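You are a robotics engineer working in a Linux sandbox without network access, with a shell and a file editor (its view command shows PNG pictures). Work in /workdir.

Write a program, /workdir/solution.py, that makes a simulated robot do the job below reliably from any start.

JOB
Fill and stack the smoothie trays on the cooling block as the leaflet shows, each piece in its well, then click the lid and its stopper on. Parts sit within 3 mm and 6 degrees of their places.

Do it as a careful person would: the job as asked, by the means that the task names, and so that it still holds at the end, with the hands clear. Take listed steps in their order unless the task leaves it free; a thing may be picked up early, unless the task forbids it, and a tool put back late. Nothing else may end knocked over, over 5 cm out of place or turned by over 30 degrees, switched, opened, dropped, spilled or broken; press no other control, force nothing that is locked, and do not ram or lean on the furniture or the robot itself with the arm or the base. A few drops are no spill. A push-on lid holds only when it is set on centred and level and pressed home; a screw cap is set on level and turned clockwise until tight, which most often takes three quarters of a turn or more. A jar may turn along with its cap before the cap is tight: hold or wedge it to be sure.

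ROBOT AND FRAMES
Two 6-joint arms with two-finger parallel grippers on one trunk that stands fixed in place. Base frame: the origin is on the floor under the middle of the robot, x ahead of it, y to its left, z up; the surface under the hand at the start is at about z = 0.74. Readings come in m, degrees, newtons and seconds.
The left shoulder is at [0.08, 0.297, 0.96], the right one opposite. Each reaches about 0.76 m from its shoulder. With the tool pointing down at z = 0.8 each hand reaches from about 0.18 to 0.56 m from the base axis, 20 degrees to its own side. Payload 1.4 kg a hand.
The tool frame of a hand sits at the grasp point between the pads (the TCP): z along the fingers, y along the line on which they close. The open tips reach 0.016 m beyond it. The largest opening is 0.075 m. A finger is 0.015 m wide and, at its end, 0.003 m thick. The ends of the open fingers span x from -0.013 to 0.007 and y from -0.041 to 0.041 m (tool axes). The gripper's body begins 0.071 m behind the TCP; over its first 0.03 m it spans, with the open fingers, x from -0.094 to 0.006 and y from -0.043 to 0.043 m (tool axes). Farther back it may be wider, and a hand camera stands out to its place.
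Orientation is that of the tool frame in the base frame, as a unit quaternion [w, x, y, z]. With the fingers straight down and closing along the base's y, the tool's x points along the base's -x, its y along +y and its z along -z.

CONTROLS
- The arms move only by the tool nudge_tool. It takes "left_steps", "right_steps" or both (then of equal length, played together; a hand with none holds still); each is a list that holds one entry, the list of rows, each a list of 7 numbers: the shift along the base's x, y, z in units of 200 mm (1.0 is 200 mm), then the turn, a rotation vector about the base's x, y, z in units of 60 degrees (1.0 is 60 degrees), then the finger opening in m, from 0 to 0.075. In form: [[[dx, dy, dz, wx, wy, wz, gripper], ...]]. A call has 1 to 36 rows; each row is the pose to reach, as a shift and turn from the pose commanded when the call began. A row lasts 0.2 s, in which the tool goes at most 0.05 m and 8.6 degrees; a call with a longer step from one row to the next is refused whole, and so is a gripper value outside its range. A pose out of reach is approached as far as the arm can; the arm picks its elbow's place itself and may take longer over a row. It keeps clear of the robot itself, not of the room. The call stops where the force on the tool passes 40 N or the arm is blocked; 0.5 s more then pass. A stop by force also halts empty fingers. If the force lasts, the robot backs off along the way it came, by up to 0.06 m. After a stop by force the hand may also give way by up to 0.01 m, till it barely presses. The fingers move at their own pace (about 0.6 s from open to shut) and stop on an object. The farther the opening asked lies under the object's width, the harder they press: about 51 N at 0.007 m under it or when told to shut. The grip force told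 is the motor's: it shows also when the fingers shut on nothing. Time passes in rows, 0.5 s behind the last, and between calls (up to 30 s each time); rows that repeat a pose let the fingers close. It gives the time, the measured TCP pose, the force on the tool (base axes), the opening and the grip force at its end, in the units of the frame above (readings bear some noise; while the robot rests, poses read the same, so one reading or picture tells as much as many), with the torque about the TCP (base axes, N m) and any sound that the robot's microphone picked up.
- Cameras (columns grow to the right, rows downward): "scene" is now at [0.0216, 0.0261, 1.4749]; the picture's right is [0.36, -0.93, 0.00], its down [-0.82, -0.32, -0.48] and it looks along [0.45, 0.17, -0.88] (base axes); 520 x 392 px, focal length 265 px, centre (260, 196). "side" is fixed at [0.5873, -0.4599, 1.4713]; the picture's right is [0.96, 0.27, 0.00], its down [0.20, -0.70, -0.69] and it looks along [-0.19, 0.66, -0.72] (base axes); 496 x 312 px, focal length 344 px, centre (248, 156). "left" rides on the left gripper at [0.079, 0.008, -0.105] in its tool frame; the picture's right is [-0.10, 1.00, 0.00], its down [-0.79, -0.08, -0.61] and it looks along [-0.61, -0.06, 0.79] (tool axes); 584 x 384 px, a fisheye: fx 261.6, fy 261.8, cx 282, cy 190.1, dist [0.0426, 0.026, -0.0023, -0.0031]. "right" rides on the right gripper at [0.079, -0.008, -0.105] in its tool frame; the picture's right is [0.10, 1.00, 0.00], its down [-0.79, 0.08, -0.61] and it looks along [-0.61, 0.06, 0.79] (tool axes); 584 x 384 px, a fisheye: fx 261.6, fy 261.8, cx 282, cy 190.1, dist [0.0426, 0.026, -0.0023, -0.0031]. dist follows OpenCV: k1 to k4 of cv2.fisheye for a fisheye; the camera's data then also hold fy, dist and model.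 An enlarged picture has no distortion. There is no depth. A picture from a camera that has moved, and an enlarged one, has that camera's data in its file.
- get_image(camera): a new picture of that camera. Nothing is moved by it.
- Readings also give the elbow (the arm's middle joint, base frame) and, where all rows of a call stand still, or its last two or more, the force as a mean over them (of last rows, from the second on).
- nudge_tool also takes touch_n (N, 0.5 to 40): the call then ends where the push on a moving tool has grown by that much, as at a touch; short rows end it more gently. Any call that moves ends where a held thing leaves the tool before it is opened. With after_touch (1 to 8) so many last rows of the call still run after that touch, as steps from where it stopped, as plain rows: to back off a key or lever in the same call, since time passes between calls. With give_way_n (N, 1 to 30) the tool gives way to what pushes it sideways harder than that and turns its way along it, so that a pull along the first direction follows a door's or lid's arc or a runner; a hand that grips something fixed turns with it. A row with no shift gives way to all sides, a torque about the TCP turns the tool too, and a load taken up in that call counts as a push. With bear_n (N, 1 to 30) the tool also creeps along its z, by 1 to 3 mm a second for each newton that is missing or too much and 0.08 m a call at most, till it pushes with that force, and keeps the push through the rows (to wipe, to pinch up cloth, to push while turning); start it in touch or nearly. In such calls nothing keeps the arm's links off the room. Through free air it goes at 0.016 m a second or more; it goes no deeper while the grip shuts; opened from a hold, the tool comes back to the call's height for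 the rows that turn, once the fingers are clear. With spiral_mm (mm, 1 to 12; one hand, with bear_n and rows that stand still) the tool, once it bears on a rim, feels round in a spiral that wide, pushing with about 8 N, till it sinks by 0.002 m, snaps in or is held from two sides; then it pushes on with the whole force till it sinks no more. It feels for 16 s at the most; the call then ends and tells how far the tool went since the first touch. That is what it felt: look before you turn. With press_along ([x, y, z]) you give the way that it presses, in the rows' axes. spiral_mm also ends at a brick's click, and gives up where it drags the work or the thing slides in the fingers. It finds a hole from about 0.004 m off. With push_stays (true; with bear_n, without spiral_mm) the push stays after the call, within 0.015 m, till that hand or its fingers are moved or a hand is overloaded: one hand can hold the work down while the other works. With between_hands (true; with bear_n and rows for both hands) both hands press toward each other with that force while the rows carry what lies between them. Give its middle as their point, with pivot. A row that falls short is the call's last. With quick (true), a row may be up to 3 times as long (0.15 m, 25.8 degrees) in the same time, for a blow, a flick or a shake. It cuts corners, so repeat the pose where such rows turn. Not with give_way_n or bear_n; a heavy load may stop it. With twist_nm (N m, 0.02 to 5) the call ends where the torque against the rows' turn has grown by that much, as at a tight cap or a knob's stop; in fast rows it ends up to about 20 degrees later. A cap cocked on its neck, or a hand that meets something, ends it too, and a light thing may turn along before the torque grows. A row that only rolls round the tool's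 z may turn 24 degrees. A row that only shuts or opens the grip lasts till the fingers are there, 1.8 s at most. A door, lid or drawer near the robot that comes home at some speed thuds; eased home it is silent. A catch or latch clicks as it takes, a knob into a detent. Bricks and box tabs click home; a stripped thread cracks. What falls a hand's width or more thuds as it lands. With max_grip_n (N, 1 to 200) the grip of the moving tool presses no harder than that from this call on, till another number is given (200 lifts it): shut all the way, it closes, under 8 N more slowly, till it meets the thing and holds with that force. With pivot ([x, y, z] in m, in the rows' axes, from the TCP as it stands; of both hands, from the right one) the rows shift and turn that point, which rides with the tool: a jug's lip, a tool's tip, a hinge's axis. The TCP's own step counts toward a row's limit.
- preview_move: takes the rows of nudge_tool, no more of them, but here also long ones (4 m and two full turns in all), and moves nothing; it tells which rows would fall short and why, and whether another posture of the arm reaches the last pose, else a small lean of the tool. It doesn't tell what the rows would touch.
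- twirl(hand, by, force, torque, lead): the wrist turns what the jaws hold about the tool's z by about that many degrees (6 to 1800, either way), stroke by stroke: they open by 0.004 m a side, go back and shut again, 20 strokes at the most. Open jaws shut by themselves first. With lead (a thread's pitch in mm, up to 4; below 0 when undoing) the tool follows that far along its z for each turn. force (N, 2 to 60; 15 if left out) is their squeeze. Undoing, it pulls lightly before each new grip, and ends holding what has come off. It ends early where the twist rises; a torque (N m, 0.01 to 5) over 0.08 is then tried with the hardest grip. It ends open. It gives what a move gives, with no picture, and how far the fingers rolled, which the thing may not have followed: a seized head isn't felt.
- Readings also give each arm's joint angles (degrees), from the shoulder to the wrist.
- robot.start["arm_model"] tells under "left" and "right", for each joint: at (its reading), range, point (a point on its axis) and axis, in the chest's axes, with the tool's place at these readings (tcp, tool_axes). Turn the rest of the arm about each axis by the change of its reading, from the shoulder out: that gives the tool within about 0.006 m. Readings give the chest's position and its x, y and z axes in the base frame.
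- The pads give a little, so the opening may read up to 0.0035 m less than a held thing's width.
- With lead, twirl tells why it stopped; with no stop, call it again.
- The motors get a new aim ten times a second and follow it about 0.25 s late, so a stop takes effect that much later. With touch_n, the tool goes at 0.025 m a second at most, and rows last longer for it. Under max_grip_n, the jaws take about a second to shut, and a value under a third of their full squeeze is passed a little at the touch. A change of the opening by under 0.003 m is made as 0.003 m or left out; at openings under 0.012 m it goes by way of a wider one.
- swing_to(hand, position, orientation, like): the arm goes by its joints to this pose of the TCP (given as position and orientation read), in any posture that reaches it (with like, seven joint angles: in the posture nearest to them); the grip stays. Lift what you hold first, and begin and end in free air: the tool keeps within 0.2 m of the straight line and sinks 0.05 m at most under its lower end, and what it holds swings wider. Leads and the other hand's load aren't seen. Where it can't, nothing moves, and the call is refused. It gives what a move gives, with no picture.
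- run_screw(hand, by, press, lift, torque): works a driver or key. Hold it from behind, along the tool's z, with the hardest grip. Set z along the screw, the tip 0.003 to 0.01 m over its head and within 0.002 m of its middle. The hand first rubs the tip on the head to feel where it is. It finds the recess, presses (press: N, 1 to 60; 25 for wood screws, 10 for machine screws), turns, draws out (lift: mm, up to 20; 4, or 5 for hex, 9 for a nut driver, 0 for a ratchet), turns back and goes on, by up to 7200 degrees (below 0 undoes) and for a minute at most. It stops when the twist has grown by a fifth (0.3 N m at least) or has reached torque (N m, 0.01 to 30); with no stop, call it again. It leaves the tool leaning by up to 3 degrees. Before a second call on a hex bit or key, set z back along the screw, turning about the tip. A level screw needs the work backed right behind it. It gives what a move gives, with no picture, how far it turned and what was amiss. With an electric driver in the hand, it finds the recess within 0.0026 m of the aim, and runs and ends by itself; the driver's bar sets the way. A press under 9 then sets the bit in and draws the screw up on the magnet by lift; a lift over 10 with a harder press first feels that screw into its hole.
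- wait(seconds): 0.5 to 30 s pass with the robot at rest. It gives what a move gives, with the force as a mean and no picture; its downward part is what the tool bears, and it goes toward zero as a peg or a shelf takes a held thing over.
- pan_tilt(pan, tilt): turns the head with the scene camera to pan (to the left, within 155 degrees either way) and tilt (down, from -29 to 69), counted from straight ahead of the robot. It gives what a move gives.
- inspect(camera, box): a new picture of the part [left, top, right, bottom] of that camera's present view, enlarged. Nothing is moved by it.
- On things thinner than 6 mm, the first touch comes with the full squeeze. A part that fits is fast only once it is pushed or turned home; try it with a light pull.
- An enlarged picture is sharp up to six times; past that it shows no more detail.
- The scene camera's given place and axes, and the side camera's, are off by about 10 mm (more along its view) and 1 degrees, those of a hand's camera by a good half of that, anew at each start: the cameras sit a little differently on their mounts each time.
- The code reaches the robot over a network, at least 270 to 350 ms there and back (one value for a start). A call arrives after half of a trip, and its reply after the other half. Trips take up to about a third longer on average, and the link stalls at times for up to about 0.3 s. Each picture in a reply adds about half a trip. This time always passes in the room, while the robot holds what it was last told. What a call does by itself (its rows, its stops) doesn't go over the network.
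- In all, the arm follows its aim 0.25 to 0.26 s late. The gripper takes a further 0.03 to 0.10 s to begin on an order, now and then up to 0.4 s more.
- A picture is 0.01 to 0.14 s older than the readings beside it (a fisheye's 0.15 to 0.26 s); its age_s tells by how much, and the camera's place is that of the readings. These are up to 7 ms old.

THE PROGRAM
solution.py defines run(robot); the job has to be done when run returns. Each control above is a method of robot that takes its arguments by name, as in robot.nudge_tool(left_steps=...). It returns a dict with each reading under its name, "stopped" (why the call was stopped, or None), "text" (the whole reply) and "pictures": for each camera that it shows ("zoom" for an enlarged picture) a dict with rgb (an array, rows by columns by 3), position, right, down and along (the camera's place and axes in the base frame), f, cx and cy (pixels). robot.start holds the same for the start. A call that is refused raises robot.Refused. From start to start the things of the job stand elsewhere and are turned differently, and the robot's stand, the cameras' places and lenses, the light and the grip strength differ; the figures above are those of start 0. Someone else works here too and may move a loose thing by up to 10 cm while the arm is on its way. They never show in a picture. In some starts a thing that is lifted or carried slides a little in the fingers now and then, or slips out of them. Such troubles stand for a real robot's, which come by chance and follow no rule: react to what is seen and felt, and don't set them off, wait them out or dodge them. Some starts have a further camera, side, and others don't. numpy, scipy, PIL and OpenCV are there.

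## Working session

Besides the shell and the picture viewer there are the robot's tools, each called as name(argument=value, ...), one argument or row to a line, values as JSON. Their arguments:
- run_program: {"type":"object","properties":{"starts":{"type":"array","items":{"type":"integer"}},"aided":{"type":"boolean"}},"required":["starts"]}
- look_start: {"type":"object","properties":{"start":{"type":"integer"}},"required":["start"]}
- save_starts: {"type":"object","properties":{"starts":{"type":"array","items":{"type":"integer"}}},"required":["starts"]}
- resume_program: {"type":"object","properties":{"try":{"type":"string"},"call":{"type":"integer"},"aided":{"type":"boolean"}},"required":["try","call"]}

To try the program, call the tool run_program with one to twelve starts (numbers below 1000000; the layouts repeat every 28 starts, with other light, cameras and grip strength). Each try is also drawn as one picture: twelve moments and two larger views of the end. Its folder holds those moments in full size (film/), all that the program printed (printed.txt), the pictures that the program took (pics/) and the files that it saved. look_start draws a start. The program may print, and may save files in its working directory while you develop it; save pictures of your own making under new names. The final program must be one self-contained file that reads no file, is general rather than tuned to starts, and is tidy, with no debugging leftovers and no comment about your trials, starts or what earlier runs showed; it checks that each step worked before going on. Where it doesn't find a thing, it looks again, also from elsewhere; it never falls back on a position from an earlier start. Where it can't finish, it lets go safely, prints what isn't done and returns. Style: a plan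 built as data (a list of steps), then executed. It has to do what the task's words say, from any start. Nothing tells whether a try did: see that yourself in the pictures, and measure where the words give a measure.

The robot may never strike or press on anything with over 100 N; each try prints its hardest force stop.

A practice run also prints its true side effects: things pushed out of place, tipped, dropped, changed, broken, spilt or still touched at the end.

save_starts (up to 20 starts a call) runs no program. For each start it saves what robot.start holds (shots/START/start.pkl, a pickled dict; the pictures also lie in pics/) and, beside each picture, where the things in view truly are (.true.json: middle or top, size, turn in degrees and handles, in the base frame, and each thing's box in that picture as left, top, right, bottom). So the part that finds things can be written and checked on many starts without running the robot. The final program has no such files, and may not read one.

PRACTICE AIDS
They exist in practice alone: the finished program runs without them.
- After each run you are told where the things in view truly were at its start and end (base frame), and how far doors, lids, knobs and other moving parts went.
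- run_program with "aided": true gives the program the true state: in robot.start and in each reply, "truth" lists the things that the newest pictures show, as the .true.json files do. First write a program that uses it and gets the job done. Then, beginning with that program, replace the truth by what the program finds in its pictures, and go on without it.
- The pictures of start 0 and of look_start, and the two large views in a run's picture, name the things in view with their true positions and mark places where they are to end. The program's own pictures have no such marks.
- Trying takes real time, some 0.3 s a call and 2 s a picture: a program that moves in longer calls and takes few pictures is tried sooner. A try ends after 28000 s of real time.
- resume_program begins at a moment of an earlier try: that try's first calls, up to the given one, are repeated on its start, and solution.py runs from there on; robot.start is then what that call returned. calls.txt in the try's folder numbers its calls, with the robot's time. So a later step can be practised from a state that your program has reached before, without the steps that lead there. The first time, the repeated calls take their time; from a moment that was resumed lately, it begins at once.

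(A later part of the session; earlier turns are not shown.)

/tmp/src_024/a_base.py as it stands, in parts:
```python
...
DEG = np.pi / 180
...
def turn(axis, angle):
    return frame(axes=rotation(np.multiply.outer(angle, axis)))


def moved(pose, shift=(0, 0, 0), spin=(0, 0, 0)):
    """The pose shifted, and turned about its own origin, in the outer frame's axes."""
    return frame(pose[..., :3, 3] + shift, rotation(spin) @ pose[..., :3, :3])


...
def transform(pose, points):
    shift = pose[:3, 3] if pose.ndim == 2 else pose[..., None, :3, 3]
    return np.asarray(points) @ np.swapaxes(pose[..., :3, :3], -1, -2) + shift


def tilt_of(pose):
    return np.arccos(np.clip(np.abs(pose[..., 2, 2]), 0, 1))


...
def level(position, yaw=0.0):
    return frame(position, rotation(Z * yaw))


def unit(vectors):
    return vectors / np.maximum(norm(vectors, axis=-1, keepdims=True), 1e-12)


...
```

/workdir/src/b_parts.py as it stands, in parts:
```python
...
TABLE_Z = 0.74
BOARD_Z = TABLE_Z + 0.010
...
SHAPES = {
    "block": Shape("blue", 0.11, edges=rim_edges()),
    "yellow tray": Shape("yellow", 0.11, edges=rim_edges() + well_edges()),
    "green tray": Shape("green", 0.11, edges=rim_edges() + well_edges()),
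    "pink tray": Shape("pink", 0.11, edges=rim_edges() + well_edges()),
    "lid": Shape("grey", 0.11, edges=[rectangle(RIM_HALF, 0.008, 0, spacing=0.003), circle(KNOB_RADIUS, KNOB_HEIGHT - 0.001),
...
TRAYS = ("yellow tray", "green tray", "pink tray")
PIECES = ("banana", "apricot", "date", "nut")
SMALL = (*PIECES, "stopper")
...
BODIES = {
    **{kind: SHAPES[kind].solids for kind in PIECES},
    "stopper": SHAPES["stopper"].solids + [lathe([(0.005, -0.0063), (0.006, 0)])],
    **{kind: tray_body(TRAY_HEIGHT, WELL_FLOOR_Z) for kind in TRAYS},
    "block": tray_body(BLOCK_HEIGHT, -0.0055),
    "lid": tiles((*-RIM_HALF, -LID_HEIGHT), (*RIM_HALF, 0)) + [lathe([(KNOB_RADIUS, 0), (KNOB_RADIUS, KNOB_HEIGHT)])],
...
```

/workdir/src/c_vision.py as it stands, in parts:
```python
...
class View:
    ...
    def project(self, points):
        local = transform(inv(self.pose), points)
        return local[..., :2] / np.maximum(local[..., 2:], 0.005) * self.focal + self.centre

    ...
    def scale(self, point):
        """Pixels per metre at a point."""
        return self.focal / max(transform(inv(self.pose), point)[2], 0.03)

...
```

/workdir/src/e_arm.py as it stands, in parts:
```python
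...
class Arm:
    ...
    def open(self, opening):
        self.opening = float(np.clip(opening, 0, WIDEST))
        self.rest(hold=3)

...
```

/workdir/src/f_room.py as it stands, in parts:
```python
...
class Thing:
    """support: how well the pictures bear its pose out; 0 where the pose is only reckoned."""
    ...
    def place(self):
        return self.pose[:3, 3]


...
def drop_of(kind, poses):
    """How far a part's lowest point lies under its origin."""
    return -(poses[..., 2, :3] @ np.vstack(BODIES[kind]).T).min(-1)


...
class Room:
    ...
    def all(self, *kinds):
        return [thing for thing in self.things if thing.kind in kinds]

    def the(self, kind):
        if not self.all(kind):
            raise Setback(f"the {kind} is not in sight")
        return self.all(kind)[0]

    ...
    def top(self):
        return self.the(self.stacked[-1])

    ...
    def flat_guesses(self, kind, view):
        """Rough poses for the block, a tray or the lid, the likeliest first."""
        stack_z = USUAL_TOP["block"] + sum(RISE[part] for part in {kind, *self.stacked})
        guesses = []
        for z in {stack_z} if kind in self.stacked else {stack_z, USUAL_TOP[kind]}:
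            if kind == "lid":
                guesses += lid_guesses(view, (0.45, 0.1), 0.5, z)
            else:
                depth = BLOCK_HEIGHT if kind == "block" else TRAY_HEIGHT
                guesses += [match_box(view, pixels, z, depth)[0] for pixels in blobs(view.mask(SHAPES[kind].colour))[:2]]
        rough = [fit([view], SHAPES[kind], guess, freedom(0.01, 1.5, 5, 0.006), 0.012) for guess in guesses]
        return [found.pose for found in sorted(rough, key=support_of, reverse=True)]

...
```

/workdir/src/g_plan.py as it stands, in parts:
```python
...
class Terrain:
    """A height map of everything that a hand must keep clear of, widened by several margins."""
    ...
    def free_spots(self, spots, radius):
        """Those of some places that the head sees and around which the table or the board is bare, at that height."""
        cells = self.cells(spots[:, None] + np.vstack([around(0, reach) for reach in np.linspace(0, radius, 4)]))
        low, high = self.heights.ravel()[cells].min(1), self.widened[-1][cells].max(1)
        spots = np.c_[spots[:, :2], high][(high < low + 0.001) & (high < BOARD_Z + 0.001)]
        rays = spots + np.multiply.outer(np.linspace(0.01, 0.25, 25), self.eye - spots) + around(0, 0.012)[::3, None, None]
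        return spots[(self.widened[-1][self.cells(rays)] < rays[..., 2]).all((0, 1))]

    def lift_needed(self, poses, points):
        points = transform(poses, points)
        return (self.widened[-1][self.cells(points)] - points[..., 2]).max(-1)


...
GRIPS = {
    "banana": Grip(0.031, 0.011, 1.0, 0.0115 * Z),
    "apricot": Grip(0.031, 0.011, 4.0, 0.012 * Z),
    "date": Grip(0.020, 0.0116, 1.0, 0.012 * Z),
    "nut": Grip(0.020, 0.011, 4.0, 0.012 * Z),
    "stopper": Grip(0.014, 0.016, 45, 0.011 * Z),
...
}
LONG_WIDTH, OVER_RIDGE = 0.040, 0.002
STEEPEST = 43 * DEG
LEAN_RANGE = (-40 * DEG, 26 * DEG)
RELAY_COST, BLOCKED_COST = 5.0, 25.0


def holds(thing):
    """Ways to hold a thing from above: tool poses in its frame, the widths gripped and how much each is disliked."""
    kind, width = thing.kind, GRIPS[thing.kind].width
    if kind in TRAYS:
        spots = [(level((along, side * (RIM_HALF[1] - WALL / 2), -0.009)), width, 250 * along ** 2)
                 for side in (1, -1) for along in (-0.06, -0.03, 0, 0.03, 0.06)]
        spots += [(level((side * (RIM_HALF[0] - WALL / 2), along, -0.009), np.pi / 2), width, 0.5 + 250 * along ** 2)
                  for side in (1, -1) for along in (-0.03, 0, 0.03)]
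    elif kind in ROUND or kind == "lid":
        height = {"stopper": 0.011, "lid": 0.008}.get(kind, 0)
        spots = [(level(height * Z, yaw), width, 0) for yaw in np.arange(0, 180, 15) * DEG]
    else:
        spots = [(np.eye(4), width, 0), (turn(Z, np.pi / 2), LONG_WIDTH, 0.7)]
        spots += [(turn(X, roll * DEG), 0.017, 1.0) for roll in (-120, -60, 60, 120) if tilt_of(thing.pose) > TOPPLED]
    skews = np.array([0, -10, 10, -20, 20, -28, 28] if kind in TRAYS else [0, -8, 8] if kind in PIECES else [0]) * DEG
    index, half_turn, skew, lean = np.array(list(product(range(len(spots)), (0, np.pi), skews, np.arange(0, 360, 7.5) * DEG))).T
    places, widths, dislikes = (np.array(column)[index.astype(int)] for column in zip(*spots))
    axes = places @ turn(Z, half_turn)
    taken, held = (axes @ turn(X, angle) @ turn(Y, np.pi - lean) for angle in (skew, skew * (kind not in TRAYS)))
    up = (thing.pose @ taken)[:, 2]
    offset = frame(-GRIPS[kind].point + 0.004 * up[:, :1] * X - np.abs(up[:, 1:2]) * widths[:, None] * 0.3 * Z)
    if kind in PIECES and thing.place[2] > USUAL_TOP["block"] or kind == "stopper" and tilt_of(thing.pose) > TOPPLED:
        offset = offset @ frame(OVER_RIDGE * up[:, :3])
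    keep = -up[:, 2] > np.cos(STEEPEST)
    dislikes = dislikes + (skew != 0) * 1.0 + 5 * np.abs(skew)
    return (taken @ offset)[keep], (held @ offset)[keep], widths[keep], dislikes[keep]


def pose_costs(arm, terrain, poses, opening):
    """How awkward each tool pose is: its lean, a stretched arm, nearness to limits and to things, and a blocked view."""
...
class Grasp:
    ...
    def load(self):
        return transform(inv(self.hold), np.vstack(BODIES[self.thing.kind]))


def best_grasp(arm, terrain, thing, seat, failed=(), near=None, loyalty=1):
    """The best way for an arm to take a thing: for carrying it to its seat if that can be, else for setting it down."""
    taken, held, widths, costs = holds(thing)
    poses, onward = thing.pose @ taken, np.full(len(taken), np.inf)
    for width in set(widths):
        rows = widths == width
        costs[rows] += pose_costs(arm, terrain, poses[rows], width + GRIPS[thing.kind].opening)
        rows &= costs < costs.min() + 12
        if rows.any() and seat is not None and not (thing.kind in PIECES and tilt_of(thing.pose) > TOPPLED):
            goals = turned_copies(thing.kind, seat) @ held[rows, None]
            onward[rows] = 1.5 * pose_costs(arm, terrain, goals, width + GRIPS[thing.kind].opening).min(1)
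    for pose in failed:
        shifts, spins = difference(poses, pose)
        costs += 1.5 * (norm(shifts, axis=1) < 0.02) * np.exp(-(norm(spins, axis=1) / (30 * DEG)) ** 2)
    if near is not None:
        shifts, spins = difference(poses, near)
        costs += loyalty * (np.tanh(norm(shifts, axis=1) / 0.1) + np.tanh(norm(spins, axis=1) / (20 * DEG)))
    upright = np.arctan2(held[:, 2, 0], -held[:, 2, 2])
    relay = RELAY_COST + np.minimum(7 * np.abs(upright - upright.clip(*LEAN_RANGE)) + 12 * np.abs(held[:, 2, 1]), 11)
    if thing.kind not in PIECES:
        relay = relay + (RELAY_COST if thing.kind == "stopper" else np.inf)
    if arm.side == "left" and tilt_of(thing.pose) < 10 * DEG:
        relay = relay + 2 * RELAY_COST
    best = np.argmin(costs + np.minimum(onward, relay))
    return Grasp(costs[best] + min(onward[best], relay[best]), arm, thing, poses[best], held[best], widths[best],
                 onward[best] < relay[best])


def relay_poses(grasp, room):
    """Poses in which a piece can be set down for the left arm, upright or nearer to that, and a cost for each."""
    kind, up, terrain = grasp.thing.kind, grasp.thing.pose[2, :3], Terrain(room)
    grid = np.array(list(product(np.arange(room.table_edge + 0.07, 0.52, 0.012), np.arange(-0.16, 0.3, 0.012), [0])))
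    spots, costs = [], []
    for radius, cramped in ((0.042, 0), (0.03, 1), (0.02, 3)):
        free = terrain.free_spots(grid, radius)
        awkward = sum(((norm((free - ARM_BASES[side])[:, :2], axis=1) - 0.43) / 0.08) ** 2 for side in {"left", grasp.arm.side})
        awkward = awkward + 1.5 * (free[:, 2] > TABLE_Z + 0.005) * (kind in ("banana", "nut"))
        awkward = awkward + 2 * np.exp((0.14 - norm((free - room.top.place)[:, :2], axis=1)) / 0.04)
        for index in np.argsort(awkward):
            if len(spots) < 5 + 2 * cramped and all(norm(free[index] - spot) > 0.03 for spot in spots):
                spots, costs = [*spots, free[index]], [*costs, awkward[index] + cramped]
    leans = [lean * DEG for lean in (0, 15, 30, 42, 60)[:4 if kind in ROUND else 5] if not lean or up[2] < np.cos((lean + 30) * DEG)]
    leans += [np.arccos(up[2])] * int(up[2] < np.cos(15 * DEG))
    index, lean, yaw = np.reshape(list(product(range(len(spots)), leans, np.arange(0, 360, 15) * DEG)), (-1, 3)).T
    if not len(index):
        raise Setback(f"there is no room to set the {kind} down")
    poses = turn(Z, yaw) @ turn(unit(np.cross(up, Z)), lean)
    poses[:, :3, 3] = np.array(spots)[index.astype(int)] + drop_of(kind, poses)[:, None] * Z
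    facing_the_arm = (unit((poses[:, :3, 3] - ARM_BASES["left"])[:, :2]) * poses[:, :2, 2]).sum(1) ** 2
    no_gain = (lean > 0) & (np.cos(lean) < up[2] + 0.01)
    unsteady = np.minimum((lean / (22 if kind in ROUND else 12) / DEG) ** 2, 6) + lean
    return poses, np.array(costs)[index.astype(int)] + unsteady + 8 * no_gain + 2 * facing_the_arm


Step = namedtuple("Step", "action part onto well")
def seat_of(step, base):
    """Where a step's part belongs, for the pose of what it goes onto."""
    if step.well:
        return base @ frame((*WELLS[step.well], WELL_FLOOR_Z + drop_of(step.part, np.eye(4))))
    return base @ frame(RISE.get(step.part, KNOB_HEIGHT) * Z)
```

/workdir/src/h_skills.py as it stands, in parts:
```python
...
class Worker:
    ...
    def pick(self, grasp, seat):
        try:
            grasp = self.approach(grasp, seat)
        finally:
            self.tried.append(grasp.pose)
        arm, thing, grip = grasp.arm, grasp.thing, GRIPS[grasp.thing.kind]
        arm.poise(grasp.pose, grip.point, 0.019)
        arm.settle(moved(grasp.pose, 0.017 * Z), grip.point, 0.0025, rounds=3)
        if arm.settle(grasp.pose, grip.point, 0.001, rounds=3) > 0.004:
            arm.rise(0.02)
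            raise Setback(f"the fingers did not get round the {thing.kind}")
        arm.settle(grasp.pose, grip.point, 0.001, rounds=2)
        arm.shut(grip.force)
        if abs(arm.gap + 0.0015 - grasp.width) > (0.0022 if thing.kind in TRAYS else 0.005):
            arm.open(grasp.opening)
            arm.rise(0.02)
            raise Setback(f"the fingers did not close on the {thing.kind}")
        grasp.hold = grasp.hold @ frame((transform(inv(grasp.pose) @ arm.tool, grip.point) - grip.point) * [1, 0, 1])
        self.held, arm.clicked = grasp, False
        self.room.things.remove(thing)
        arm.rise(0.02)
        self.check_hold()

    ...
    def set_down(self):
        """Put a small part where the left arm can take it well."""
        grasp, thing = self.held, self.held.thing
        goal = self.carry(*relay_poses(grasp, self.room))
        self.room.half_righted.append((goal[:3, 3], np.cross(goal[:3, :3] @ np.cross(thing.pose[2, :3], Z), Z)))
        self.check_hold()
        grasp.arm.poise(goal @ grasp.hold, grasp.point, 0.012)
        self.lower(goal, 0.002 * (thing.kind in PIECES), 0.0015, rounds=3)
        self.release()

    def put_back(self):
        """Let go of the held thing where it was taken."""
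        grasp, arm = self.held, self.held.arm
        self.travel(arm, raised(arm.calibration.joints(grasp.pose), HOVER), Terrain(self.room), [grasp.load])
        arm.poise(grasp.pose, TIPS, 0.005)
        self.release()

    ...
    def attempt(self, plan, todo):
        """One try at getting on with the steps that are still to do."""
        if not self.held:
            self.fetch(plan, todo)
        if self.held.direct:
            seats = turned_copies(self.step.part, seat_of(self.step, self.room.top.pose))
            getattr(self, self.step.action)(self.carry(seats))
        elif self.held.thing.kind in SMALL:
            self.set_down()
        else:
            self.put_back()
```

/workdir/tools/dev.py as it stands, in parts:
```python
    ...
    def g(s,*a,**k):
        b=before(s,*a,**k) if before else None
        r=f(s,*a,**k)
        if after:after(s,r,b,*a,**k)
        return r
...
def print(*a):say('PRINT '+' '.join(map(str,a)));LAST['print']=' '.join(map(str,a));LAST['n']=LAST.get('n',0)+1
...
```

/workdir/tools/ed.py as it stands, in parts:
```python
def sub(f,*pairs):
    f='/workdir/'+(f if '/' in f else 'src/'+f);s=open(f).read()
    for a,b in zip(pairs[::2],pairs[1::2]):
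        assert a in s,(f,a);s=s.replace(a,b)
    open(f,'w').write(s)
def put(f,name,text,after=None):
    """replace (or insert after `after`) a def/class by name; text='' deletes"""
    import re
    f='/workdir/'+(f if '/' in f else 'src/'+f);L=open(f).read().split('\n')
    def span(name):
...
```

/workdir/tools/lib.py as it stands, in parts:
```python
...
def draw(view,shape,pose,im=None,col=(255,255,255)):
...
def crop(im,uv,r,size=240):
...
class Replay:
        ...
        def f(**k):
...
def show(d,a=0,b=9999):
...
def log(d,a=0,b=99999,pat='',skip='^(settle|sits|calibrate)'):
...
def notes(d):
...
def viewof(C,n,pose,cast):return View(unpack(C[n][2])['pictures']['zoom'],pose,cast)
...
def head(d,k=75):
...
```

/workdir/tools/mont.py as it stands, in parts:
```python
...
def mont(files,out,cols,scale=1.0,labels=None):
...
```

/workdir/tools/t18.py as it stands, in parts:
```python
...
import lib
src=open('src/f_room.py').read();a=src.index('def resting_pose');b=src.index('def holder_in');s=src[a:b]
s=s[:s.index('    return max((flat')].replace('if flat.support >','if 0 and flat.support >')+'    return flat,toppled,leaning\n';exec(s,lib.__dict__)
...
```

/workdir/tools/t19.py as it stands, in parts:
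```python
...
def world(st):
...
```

```bash
cd /workdir; tools/r <<'E'
from t19 import *
S={}
for d in sorted(glob.glob('runs/0[23]*')):
    d=d[5:]
    try:C,N=head(d,90)
    except Exception as e:continue
    st=[k['state'] for n,k in N if 'state' in k and k.get('msg','').startswith('=== yellow')]
    if st and 'things' in st[0]:S[int(d.split('start')[1])]=st[0]
pickle.dump(S,open('/workdir/states.pkl','wb'))
for s in sorted(S,key=lambda s:s%28):
    room,arms=world(S[s]);f=lambda k:' '.join(f'({t.place[0]:.2f},{t.place[1]:+.2f})' for t in room.all(k)[:1]).ljust(12)
    print(str(s).rjust(3),'blk',f('block'),'lid',f('lid'),'stp',f('stopper'),'hld',f('holder'),'brd',(room.board[:2,3]).round(2),'Y',f('yellow tray'),'edge',round(room.table_edge,2))
print(sorted(set(range(28))-{s%28 for s in S}))
E
```

```text
  1 blk (0.50,+0.29) lid (0.56,+0.08) stp (0.56,-0.05) hld (0.55,-0.07) brd [0.47 0.04] Y (0.59,+0.69) edge 0.26
  2 blk (0.48,+0.18) lid (0.59,-0.04) stp (0.68,-0.15) hld (0.58,-0.18) brd [ 0.5  -0.08] Y (0.57,+0.57) edge 0.28
  4 blk (0.53,+0.13) lid (0.60,-0.10) stp (0.65,-0.23) hld (0.59,-0.24) brd [ 0.51 -0.14] Y (0.64,+0.51) edge 0.31
  5 blk (0.51,+0.29) lid (0.59,+0.06) stp (0.66,-0.10) hld (0.58,-0.08) brd [0.5  0.02] Y (0.63,+0.67) edge 0.28
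  7 blk (0.54,+0.24) lid (0.59,+0.02) stp (0.67,-0.10) hld (0.58,-0.13) brd [ 0.5  -0.02] Y (0.62,+0.62) edge 0.29
119 blk (0.54,+0.24) lid (0.60,+0.01) stp (0.67,-0.11) hld (0.59,-0.14) brd [ 0.51 -0.03] Y (0.63,+0.61) edge 0.28
 10 blk (0.44,+0.18) lid (0.50,-0.05) stp (0.50,-0.18) hld (0.49,-0.20) brd [ 0.41 -0.09] Y (0.48,+0.55) edge 0.19
 11 blk (0.49,+0.19) lid (0.64,-0.03) stp (0.67,-0.16) hld (0.63,-0.18) brd [ 0.55 -0.08] Y (0.62,+0.57) edge 0.34
 13 blk (0.51,+0.20) lid (0.65,-0.07) stp (0.61,-0.16) hld (0.57,-0.18) brd [ 0.49 -0.07] Y (0.57,+0.58) edge 0.28
 18 blk (0.40,+0.16) lid (0.54,-0.06) stp (0.55,-0.20) hld (0.53,-0.21) brd [ 0.45 -0.11] Y (0.63,+0.54) edge 0.25
 21 blk (0.45,+0.19) lid (0.54,-0.04) stp (0.57,-0.16) hld (0.53,-0.18) brd [ 0.45 -0.08] Y (0.53,+0.57) edge 0.24
 23 blk (0.47,+0.19) lid (0.55,-0.04) stp (0.53,-0.18) hld              brd [ 0.45 -0.08] Y (0.53,+0.57) edge 0.25
 24 blk (0.39,+0.14) lid (0.54,-0.11) stp (0.64,-0.22) hld (0.53,-0.25) brd [ 0.45 -0.14] Y (0.53,+0.50) edge 0.23
 26 blk (0.44,+0.19) lid (0.49,-0.04) stp (0.48,-0.19) hld              brd [ 0.4  -0.08] Y (0.54,+0.57) edge 0.19
[0, 3, 6, 8, 9, 12, 14, 15, 16, 17, 19, 20, 22, 25, 27]
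```

```bash
cd /workdir; tools/r <<'E'
from lib import *
for s in [0, 3, 6, 8, 9, 12, 14, 15, 16, 17, 19, 20, 22, 25, 27]:
    T=json.load(open(glob.glob(f'shots/{s}/pics/*scene.true.json')[0]))
    T=T if isinstance(T,list) else T.get('things',T)
    b=[t for t in T if 'cool' in t['name']][0];P=np.array([t['centre'] for t in T if any(k in t['name'] for k in PIECES)])
    print(s,b['centre'][:2],P.min(0)[:2],P.max(0)[:2],np.median(P,0)[:2])
print({t['name'] for t in T})
E
ls runs/029_start14; tools/r -c "" 2>/dev/null; tools/r <<'E'
from lib import *
for s in (6,9,14,15,16,17):
    C,N=head(f'029_start{s}',90);print(s,len(C),[k.get('msg','')[:30] for n,k in N][:3])
E
```

```text
0 [0.481, 0.289] [ 0.28 -0.12] [0.58 0.18] [ 0.38 -0.  ]
3 [0.449, 0.176] [ 0.27 -0.19] [0.44 0.03] [ 0.38 -0.09]
6 [0.339, 0.123] [ 0.22 -0.26] [ 0.42 -0.02] [ 0.33 -0.16]
8 [0.426, 0.282] [ 0.21 -0.09] [0.44 0.13] [0.33 0.02]
9 [0.553, 0.241] [ 0.34 -0.14] [0.52 0.13] [ 0.43 -0.03]
12 [0.331, 0.264] [ 0.22 -0.13] [0.57 0.13] [0.33 0.01]
14 [0.534, 0.189] [ 0.32 -0.21] [0.52 0.03] [ 0.43 -0.11]
15 [0.456, 0.102] [ 0.27 -0.31] [ 0.58 -0.07] [ 0.38 -0.21]
16 [0.347, 0.09] [ 0.27 -0.29] [ 0.39 -0.07] [ 0.33 -0.18]
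17 [0.431, 0.138] [ 0.27 -0.25] [ 0.44 -0.02] [ 0.33 -0.16]
19 [0.43, 0.225] [ 0.32 -0.14] [0.56 0.11] [ 0.43 -0.05]
20 [0.405, 0.185] [ 0.22 -0.19] [0.39 0.03] [ 0.33 -0.08]
22 [0.382, 0.123] [ 0.22 -0.25] [ 0.45 -0.02] [ 0.33 -0.13]
25 [0.463, 0.236] [ 0.28 -0.15] [0.44 0.08] [ 0.38 -0.03]
27 [0.52, 0.118] [ 0.35 -0.24] [ 0.49 -0.01] [ 0.43 -0.13]
{'banana round', 'yellow freezer tray', 'pink freezer tray', 'green freezer tray', 'brazil nut', 'dried apricot', 'cooling block', 'large date'}
calls.pkl
calls.txt
film
film.png
pics
printed.txt
solution.py
6 25 ['PRINT le "solution.py", line 1']
9 25 ['PRINT le "solution.py", line 1']
14 25 ['PRINT le "solution.py", line 1']
15 25 ['PRINT le "solution.py", line 1']
16 25 ['PRINT le "solution.py", line 1']
17 25 ['PRINT le "solution.py", line 1']
```

```bash
cd /workdir; tools/r <<'E'
from lib import *
import re
for d in ['026','027','028','030']:
  for dd in sorted(glob.glob(f'runs/{d}_*')):
    C,N=notes(dd[5:]);out=[];on=False
    for n,k in N:
        m=k.get('msg','')
        if m.startswith('=== lid'):on=True
        if on and re.match('approach|carried|press|PRINT',m):out.append(re.sub(r'yaw -?\d+ |\.\d(?!\d)|w 0.0\d+ |approach | at| to|stopper on the lid: |lid on the pink tray: ','',m)[:62])
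    print(dd[5:],' | '.join(dict.fromkeys(out)))
E
```

```text
026_start2 left lid [591 -34 756] tilt 0 cost 13 lean 38 direct True | carried [477 181 867] tilt 0 lean 38 | press True calls 5 | right stopper [681 -150 746] tilt 0 cost 14 lean 37 direct Fal | carried [369 -4 755] tilt 0 lean 39 | left stopper [375 4 757] tilt 0 cost 1 lean 15 direct True | carried [477 182 879] tilt 0 lean 15 | press False calls 7 | PRINT the stopper did not click | carried [477 182 879] tilt 0 lean 16 | press True calls 2 | PRINT left 0
027_start2 
028_start10 left lid [498 -49 757] tilt 0 cost 11 lean 37 direct True | carried [439 184 867] tilt 0 lean 38 | press True calls 4 | right stopper [500 -181 756] tilt 0 cost 10 lean 0 direct Fals | carried [369 -4 756] tilt 0 lean 0 | left stopper [370 -3 756] tilt 0 cost 0 lean 8 direct True | carried [439 182 879] tilt 0 lean 9 | press True calls 3 | PRINT All steps are done.
028_start26 left lid [493 -38 759] tilt 0 cost 10 lean 37 direct True | carried [444 187 868] tilt 0 lean 38 | press False calls 7 | PRINT the lid did not click | press True calls 4 | right stopper [481 -184 757] tilt 0 cost 10 lean 0 direct Fals | carried [363 -4 756] tilt 0 lean 1 | left stopper [364 -4 757] tilt 0 cost 0 lean 7 direct True | carried [444 188 880] tilt 0 lean 9 | press True calls 2 | PRINT All steps are done.
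028_start5 left lid [593 66 757] tilt 0 cost 11 lean 37 direct True | carried [509 288 866] tilt 0 lean 38 | press True calls 4 | right stopper [656 -101 754] tilt 0 cost 13 lean 37 direct Fal | carried [381 -4 756] tilt 0 lean 40 | left stopper [384 -3 756] tilt 0 cost 1 lean 15 direct True | carried [509 287 880] tilt 0 lean 16 | press True calls 3 | PRINT All steps are done.
028_start7 
030_start119 left lid [600 11 757] tilt 0 cost 11 lean 38 direct True | carried [544 236 866] tilt 0 lean 38 | PRINT the left arm did not get there: stopped in row 8 (left h | carried [542 237 866] tilt 0 lean 38 | press True calls 4 | right stopper [667 -109 754] tilt 0 cost 12 lean 37 direct Fal | PRINT the fingers did not close on the stopper | right stopper [686 -107 752] tilt 111 cost 40 lean 40 direct F | PRINT no stopper is within reach | right stopper [691 -106 749] tilt 41 cost 17 lean 41 direct Fa | PRINT Not done: stopper on the lid
030_start4 PRINT no lid is within reach | PRINT Not done: lid on the pink tray; stopper on the lid
```

```bash
cd /workdir; tools/r <<'E'
from lib import *
C,N=notes('030_start119')
n0=[n for n,k in N if 'did not close on the stopper' in k.get('msg','')][0]
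log('030_start119',n0-22,n0+25,skip='^(sits|calib)')
show('030_start119',n0-8,n0)
ims=[]
for n,k in N:
    if k.get('who')=='resting' and k['kind']=='stopper' and len(ims)<6:
        for p,c,i in k['views']:
            v=viewof(C,i,p,c);ims.append(crop(draw(v,SHAPES['stopper'],k['pose']),v.project(k['pose'][:3,3]+.005*Z),.022*v.scale(k['pose'][:3,3]),260))
mont(ims,'v/a.png',3,1)
E
```

```text
1101 nested True lid d [3.4 1.6 -0.8 -0.1 -0.1 -0.5]
1104 survey b/y/g/p/l sto2 lid1 hol1
1104 === stopper on the lid
1104 choose right stopper at [673.1 -108.7 751.3] yaw 169 tilt 0.0 cost 12.9 w 0.014 lean 38 direct False
1107 resting stopper sup 0.74 [667.6 -109.7 754.0] yaw 172 tilt 0.1 floors [0.740 0.750]
1107 approach right stopper at [667.6 -109.7 754.0] yaw 172 tilt 0.1 cost 12.8 w 0.014 lean 37 direct False
1111 settle 3 calls miss 1.2/2.5 off [-0.4 0.8 -1.3 -0.6 0.7 0.4]
1114 settle 3 calls miss 1.5/1.0 off [-0.7 -0.5 -1.9 -0.3 -0.3 0.3]
1116 settle 2 calls miss 1.5/1.0 off [-0.7 -0.5 -1.9 -0.3 -0.3 0.3]
1117 shut gap 20.4 force 40.9
1119 PRINT stopper on the lid: the fingers did not close on the stopper
1124 survey b/y/g/p/l sto1 lid1 hol1
1124 === stopper on the lid
1124 choose right stopper at [685.7 -106.8 751.3] yaw 173 tilt 0.0 cost 16.2 w 0.014 lean 38 direct False
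1127 resting stopper sup 0.61 [688.2 -108.9 750.6] yaw 89 tilt 108.2 floors [0.740 0.750]
1127 choose right stopper at [688.2 -108.9 750.6] yaw 89 tilt 108.2 cost 26.2 w 0.014 lean 42 direct False
1129 resting stopper sup 0.59 [686.9 -107.2 751.1] yaw 82 tilt 108.7 floors [0.740 0.750]
1129 choose right stopper at [686.9 -107.2 751.1] yaw 82 tilt 108.7 cost 45.0 w 0.014 lean 43 direct False
1131 resting stopper sup 0.57 [686.1 -107.9 752.1] yaw 75 tilt 111.0 floors [0.740 0.750]
1131 approach right stopper at [686.1 -107.9 752.1] yaw 75 tilt 111.0 cost 40.9 w 0.014 lean 40 direct False
1135 settle 3 calls miss 1.2/2.5 off [-0.4 -0.1 -1.9 -0.3 0.7 0.1]
1137 settle 2 calls miss 0.4/1.0 off [0.1 0.1 -0.4 0.3 -1.1 0.1]
1137 settle 0 calls miss 0.4/1.0 off [0.1 0.1 -0.4 0.3 -1.1 0.1]
1138 shut gap 19.7 force 39.6
1140 PRINT stopper on the lid: the fingers did not close on the stopper
1111 r 9 d 1.8 -0.1 5.0 | p 657.5 -100.9 806.5 | q 17.8 64.8 51.9 22.1 2.7 -0.4 | F 3 2 0 | g 28.6 0.0  
   # settle 3 calls miss 1.2/2.5 off [-0.4 0.8 -1.3 -0.6 0.7 0.4]
1112 r 11 d -4.9 0.5 -27.6 | p 655.3 -101.2 781.6 | q 17.8 65.3 57.4 15.0 2.6 -0.3 | F 4 2 -0 | g 28.6 0.3  
1113 r 8 d 1.0 2.9 3.8 | p 655.3 -101.0 785.9 | q 17.7 65.0 56.8 16.0 2.9 -0.4 | F -4 -1 0 | g 28.6 0.0  
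1114 r 7 d 0.5 2.7 3.9 | p 656.3 -99.9 788.7 | q 17.8 65.0 56.2 16.5 2.7 -0.4 | F 2 1 0 | g 28.6 0.1  
   # settle 3 calls miss 1.5/1.0 off [-0.7 -0.5 -1.9 -0.3 -0.3 0.3]
1115 r 5 d -0.7 0.3 -0.6 | p 656.1 -99.5 788.7 | q 17.9 65.0 56.2 16.5 2.7 -0.3 | F -0 1 -1 | g 28.6 0.0  
1116 r 5 d -0.1 1.2 0.7 | p 656.0 -98.8 788.6 | q 18.0 65.0 56.2 16.5 2.7 -0.3 | F 0 0 -0 | g 28.6 0.1  
   # settle 2 calls miss 1.5/1.0 off [-0.7 -0.5 -1.9 -0.3 -0.3 0.3]
1117 r 10 d -2.6 0.3 -6.2 | p 657.7 -97.5 788.3 | q 18.0 65.1 56.3 15.6 2.7 -0.3 | F 5 1 2 | g 20.4 40.9  
   # shut gap 20.4 force 40.9
1118 r 4 d 2.3 0.8 0.3 | p 657.1 -97.9 787.6 | q 18.0 65.1 56.6 15.5 2.7 -0.3 | F 3 2 -0 | g 30.4 0.1  
1119 r 9 d 0.8 -1.7 22.0 | p 655.4 -100.4 804.0 | q 17.8 64.4 53.3 21.2 2.9 -0.7 | F -5 -2 -1 | g 30.4 0.0  
   # PRINT stopper on the lid: the fingers did not close on the stopper
```

View /workdir/v/a.png

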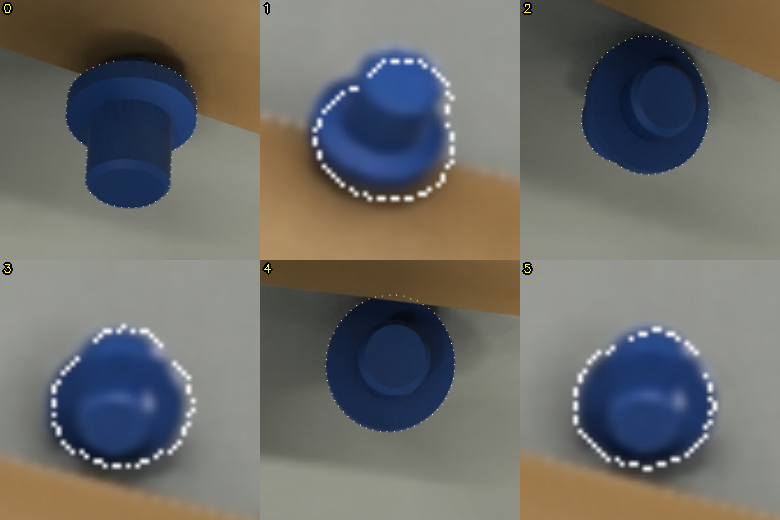

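```bash
cd /workdir; cp -r src /tmp/src_030; tools/r <<'E'
from ed import *
sub('g_plan.py',
'''LONG_WIDTH, OVER_RIDGE = 0.040, 0.002''','''LONG_WIDTH, FLANGE_WIDTH, OVER_RIDGE = 0.040, 0.022, 0.002''',
'''RELAY_COST, BLOCKED_COST = 5.0, 25.0''','''RELAY_COST, BLOCKED_COST = 5.0, 25.0
PRESSED = ("lid", "stopper")
HARD_TO_SEE_ON = {"banana": BOARD_Z, "nut": BOARD_Z, "lid": TABLE_Z}''',
'''        height = {"stopper": 0.011, "lid": 0.008}.get(kind, 0)
        spots = [(level(height * Z, yaw), width, 0) for yaw in np.arange(0, 180, 15) * DEG]
''','''        rings = {"stopper": [(0.0125, width, 0), (0.002, FLANGE_WIDTH, 4)], "lid": [(0.008, width, 0)]}.get(kind, [(0, width, 0)])
        spots = [(level(height * Z, yaw), *ring) for height, *ring in rings for yaw in np.arange(0, 180, 15) * DEG]
''',
'''    keep = -up[:, 2] > np.cos(STEEPEST)
''','''    keep = -up[:, 2] > np.cos(STEEPEST)
    if kind == "stopper":
        keep &= (widths == FLANGE_WIDTH) | (np.abs(upright_lean(held) - 12 * DEG) < 80 * DEG)
''',
'''def holds(thing):''','''def upright_lean(held):
    """How far the tool leans, camera side down, when a thing that it holds so is upright."""
    return np.arctan2(-held[:, 2, 0], -held[:, 2, 2])


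def holds(thing):''',
'''            onward[rows] = 1.5 * pose_costs(arm, terrain, goals, width + GRIPS[thing.kind].opening).min(1)
''','''            onward[rows] = 1.5 * pose_costs(arm, terrain, goals, width + GRIPS[thing.kind].opening).min(1)
    onward += (thing.kind in PRESSED) * (tilt_of(held) / (24 * DEG)) ** 4 + np.where(widths == FLANGE_WIDTH, np.inf, 0)
''')
E
tools/r <<'E'
from lib import *
p=turn(Y,np.pi-30*DEG);print(p.round(2),np.arctan2(p[2,0],-p[2,2])/DEG, transform(p,np.array([.079,0,-.115])))
E
```

```text
[[-0.87  0.    0.5   0.  ]
 [ 0.    1.    0.    0.  ]
 [-0.5   0.   -0.87  0.  ]
 [ 0.    0.    0.    1.  ]] -29.999999999999996 [-0.13  0.    0.06]
```

```bash
cd /workdir; tools/r <<'E'
from ed import *
sub('g_plan.py',
'(np.abs(upright_lean(held) - 12 * DEG) < 80 * DEG)','(np.abs(upright_lean(held) - 20 * DEG) < 78 * DEG)',
'LEAN_RANGE = (-40 * DEG, 26 * DEG)','LEAN_RANGE = (-26 * DEG, 40 * DEG)',
'''    upright = np.arctan2(held[:, 2, 0], -held[:, 2, 2])
''','''    upright = upright_lean(held)
''',
'''    if thing.kind not in PIECES:
        relay = relay + (RELAY_COST if thing.kind == "stopper" else np.inf)
    if arm.side == "left" and tilt_of(thing.pose) < 10 * DEG:
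        relay = relay + 2 * RELAY_COST
''','''    relay += np.inf if thing.kind in TRAYS else RELAY_COST * (thing.kind == "stopper")
    relay += 2 * RELAY_COST * (arm.side == "left" and tilt_of(thing.pose) < 10 * DEG)
''',
'''    """Poses in which a piece can be set down for the left arm, upright or nearer to that, and a cost for each."""
    kind, up, terrain = grasp.thing.kind, grasp.thing.pose[2, :3], Terrain(room)
    grid = np.array(list(product(np.arange(room.table_edge + 0.07, 0.52, 0.012), np.arange(-0.16, 0.3, 0.012), [0])))
''','''    """Poses in which a part can be set down for the left arm, upright or nearer to that, and a cost for each."""
    kind, up, terrain = grasp.thing.kind, grasp.thing.pose[2, :3], Terrain(room)
    size = SHAPES[kind].radius
    grid = np.array(list(product(np.arange(room.table_edge + 0.06 + size / 2, 0.52, 0.012), np.arange(-0.16, 0.3, 0.012), [0])))
''',
'''((0.042, 0), (0.03, 1), (0.02, 3)):
        free = terrain.free_spots(grid, radius)
''','''((0.032, 0), (0.02, 1), (0.01, 3)):
        free = terrain.free_spots(grid, radius + size / 2)
''',
'''1.5 * (free[:, 2] > TABLE_Z + 0.005) * (kind in ("banana", "nut"))''','''1.5 * (np.abs(free[:, 2] - HARD_TO_SEE_ON.get(kind, 0)) < 0.005)''',
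'''np.exp((0.14 - norm(''','''np.exp((0.12 + size - norm(''',
'''    return poses, np.array(costs)[index.astype(int)] + unsteady + 8 * no_gain + 2 * facing_the_arm
''','''    in_the_way = np.where(terrain.lift_needed(poses, np.vstack(BODIES[kind])) > 0.003, np.inf, 0)
    return poses, np.array(costs)[index.astype(int)] + unsteady + 8 * no_gain + 2 * facing_the_arm + in_the_way
''')
sub('h_skills.py',
'''        if abs(arm.gap + 0.0015 - grasp.width) >''','''        if thing.kind == "stopper" and arm.gap > 0.017:
            grasp.width, grasp.direct = FLANGE_WIDTH, False
        if abs(arm.gap + 0.0015 - grasp.width) >''',
'"""Put a small part where the left arm can take it well."""','"""Put the held part where the left arm can take it well."""',
'0.002 * (thing.kind in PIECES)','0.002 * (thing.kind != "stopper")',
'''        elif self.held.thing.kind in SMALL:
            self.set_down()
        else:
            self.put_back()
''','''        elif self.held.thing.kind in TRAYS:
            self.put_back()
        else:
            self.set_down()
''')
sub('f_room.py','''        guesses = []
        for z in {stack_z}''','''        guesses = [thing.pose for thing in self.all(kind)]
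        for z in {stack_z}''')
E
cat > tools/t20.py <<'E'
from t19 import *
S=pickle.load(open('/workdir/states.pkl','rb'))
def chain(room,arms,th,seat):
    out=''
    for it in range(5):
        T=Terrain(room,th if th.kind in SMALL else None);g=min((best_grasp(a,T,th,seat) for a in arms),key=lambda g:g.cost)
        out+=f' {g.arm.side[0].upper()} t{np.arccos(th.pose[2,2].clip(-1,1))/DEG:.0f} w{g.width*1e3:.0f} c{g.cost:.0f} l{tilt_of(g.pose)/DEG:.0f}'
        if np.isinf(g.cost):return out+' FAIL'
        if g.direct:return out+f' seat l{tilt_of(g.hold)/DEG:.0f}'
        room.things.remove(th);P,c=relay_poses(g,room);c=c+pose_costs(g.arm,Terrain(room),P@g.hold,g.opening);p=P[c.argmin()]
        out+=f'>({p[0,3]:.2f},{p[1,3]:.2f},{p[2,3]*1e3-740:.0f}) c{c.min():.0f};'
        if th.kind=='stopper':
            t=np.arccos(p[2,2].clip(-1,1))/DEG;r=0 if t<20 else 40 if t<75 else 109
            if t>1:z=p[2,3]-drop_of('stopper',p);p=moved(p,spin=unit(np.cross(Z,p[:3,2]))*(r-t)*DEG);p[2,3]=z+drop_of('stopper',p)
        th.pose=p;room.things.append(th)
    return out+' LOOP'
def endgame(s,shift=(0,0,0)):
    room,arms=world(S[s]);b=room.the('block');room.things=[Thing(t.kind,moved(t.pose,shift)) for t in room.all('lid','holder')+room.all('stopper')[:1]]+[Thing('pink tray',moved(b.pose,.093*Z+shift))];room.stacked=['block',*TRAYS];room.half_righted=[];room.board=moved(room.board,shift)
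    return room,arms
if __name__=='__main__':
  for s,sh in [(s,(0,0,0)) for s in sorted(S)]+[(4,(0,-.03,0)),(24,(0,-.07,0)),(10,(-.05,-.1,0))]:
    room,arms=endgame(s,sh);lid=room.the('lid');seat=seat_of(Step('close','lid','',None),room.top.pose);o=chain(room,arms,lid,seat)
    lid.pose=seat;room.stacked.append('lid');print(s,o,'|',chain(room,arms,room.the('stopper'),seat_of(Step('plug','stopper','',None),seat)))
E
time tools/r tools/t20.py
```

```text
1  L t0 w38 c3 l0 seat l0 |  L t0 w14 c7 l30 seat l30
2  R t0 w38 c14 l38>(0.43,-0.08,17) c4; L t0 w38 c4 l0 seat l0 |  R t0 w14 c13 l38>(0.38,-0.02,16) c2; L t0 w14 c1 l8 seat l8
4  R t0 w38 c13 l38>(0.44,-0.10,17) c5; R t0 w38 c5 l0>(0.44,-0.10,17) c4; R t0 w38 c5 l0>(0.44,-0.10,17) c4; R t0 w38 c5 l0>(0.44,-0.10,17) c4; R t0 w38 c5 l0>(0.44,-0.10,17) c4; LOOP |  R t0 w14 c12 l30>(0.39,-0.04,16) c2; L t0 w14 c2 l15 seat l15
5  L t0 w38 c16 l30 seat l30 |  R t0 w14 c13 l38>(0.38,-0.00,16) c2; L t0 w14 c1 l15 seat l15
7  R t0 w38 c14 l38>(0.43,-0.03,17) c3; L t0 w38 c4 l0 seat l0 |  R t0 w14 c13 l38>(0.38,-0.00,16) c2; L t0 w14 c2 l15 seat l15
10  R t0 w38 c6 l0>(0.34,-0.06,17) c2; L t0 w38 c1 l0 seat l0 |  R t0 w14 c10 l0>(0.36,-0.02,16) c1; L t0 w14 c1 l7 seat l8
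11  L t0 w38 cinf l0 FAIL |  R t0 w14 c17 l38>(0.43,-0.03,16) c3; L t0 w14 c2 l15 seat l15
13  R t0 w38 c15 l38>(0.42,-0.05,17) c3; R t0 w38 c6 l0>(0.42,-0.05,17) c2; R t0 w38 c6 l0>(0.42,-0.05,17) c2; R t0 w38 c6 l0>(0.42,-0.05,17) c2; R t0 w38 c6 l0>(0.42,-0.05,17) c2; LOOP |  R t0 w14 c11 l30>(0.38,-0.00,16) c1; L t0 w14 c2 l15 seat l15
18  R t0 w38 c7 l0>(0.38,-0.09,17) c2; L t0 w38 c2 l0 seat l0 |  R t0 w14 c6 l30 seat l30
21  R t0 w38 c10 l8>(0.38,-0.06,17) c2; L t0 w38 c2 l0 seat l0 |  R t0 w14 c11 l23>(0.36,-0.02,16) c1; L t0 w14 c1 l8 seat l8
23  R t0 w38 c11 l7>(0.38,-0.06,17) c2; L t0 w38 c2 l0 seat l0 |  R t0 w14 c11 l15>(0.36,-0.02,16) c1; L t0 w14 c1 l8 seat l8
24  R t0 w38 c7 l0>(0.38,-0.11,17) c3; L t0 w38 c2 l0 seat l0 |  R t0 w14 c8 l30 seat l30
26  R t0 w38 c7 l0>(0.35,-0.06,17) c2; L t0 w38 c1 l0 seat l0 |  R t0 w14 c10 l0>(0.36,-0.02,16) c1; L t0 w14 c1 l8 seat l8
119  R t0 w38 c14 l38>(0.44,-0.04,17) c3; L t0 w38 c4 l8 seat l8 |  R t0 w14 c13 l38>(0.39,-0.00,16) c2; L t0 w14 c2 l15 seat l15
4  R t0 w38 c12 l38>(0.44,-0.12,17) c6; R t0 w38 c5 l0>(0.44,-0.12,17) c5; R t0 w38 c5 l0>(0.44,-0.12,17) c5; R t0 w38 c5 l0>(0.44,-0.12,17) c5; R t0 w38 c5 l0>(0.44,-0.12,17) c5; LOOP |  R t0 w14 c12 l30>(0.39,-0.06,16) c2; L t0 w14 c3 l23 seat l23
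24  R t0 w38 c6 l0>(0.38,-0.16,17) c6; R t0 w38 c5 l8 seat l8 |  R t0 w14 c6 l30 seat l30
10  R t0 w38 c5 l0>(0.37,-0.15,17) c5; L t0 w38 c4 l8 seat l8 |  R t0 w14 c3 l15 seat l15/workdir/src/g_plan.py:201: RuntimeWarning: invalid value encountered in arccos
  leans += [np.arccos(up[2])] * int(up[2] < np.cos(15 * DEG))

real	0m3.486s
user	0m3.027s
sys	0m0.404s
```

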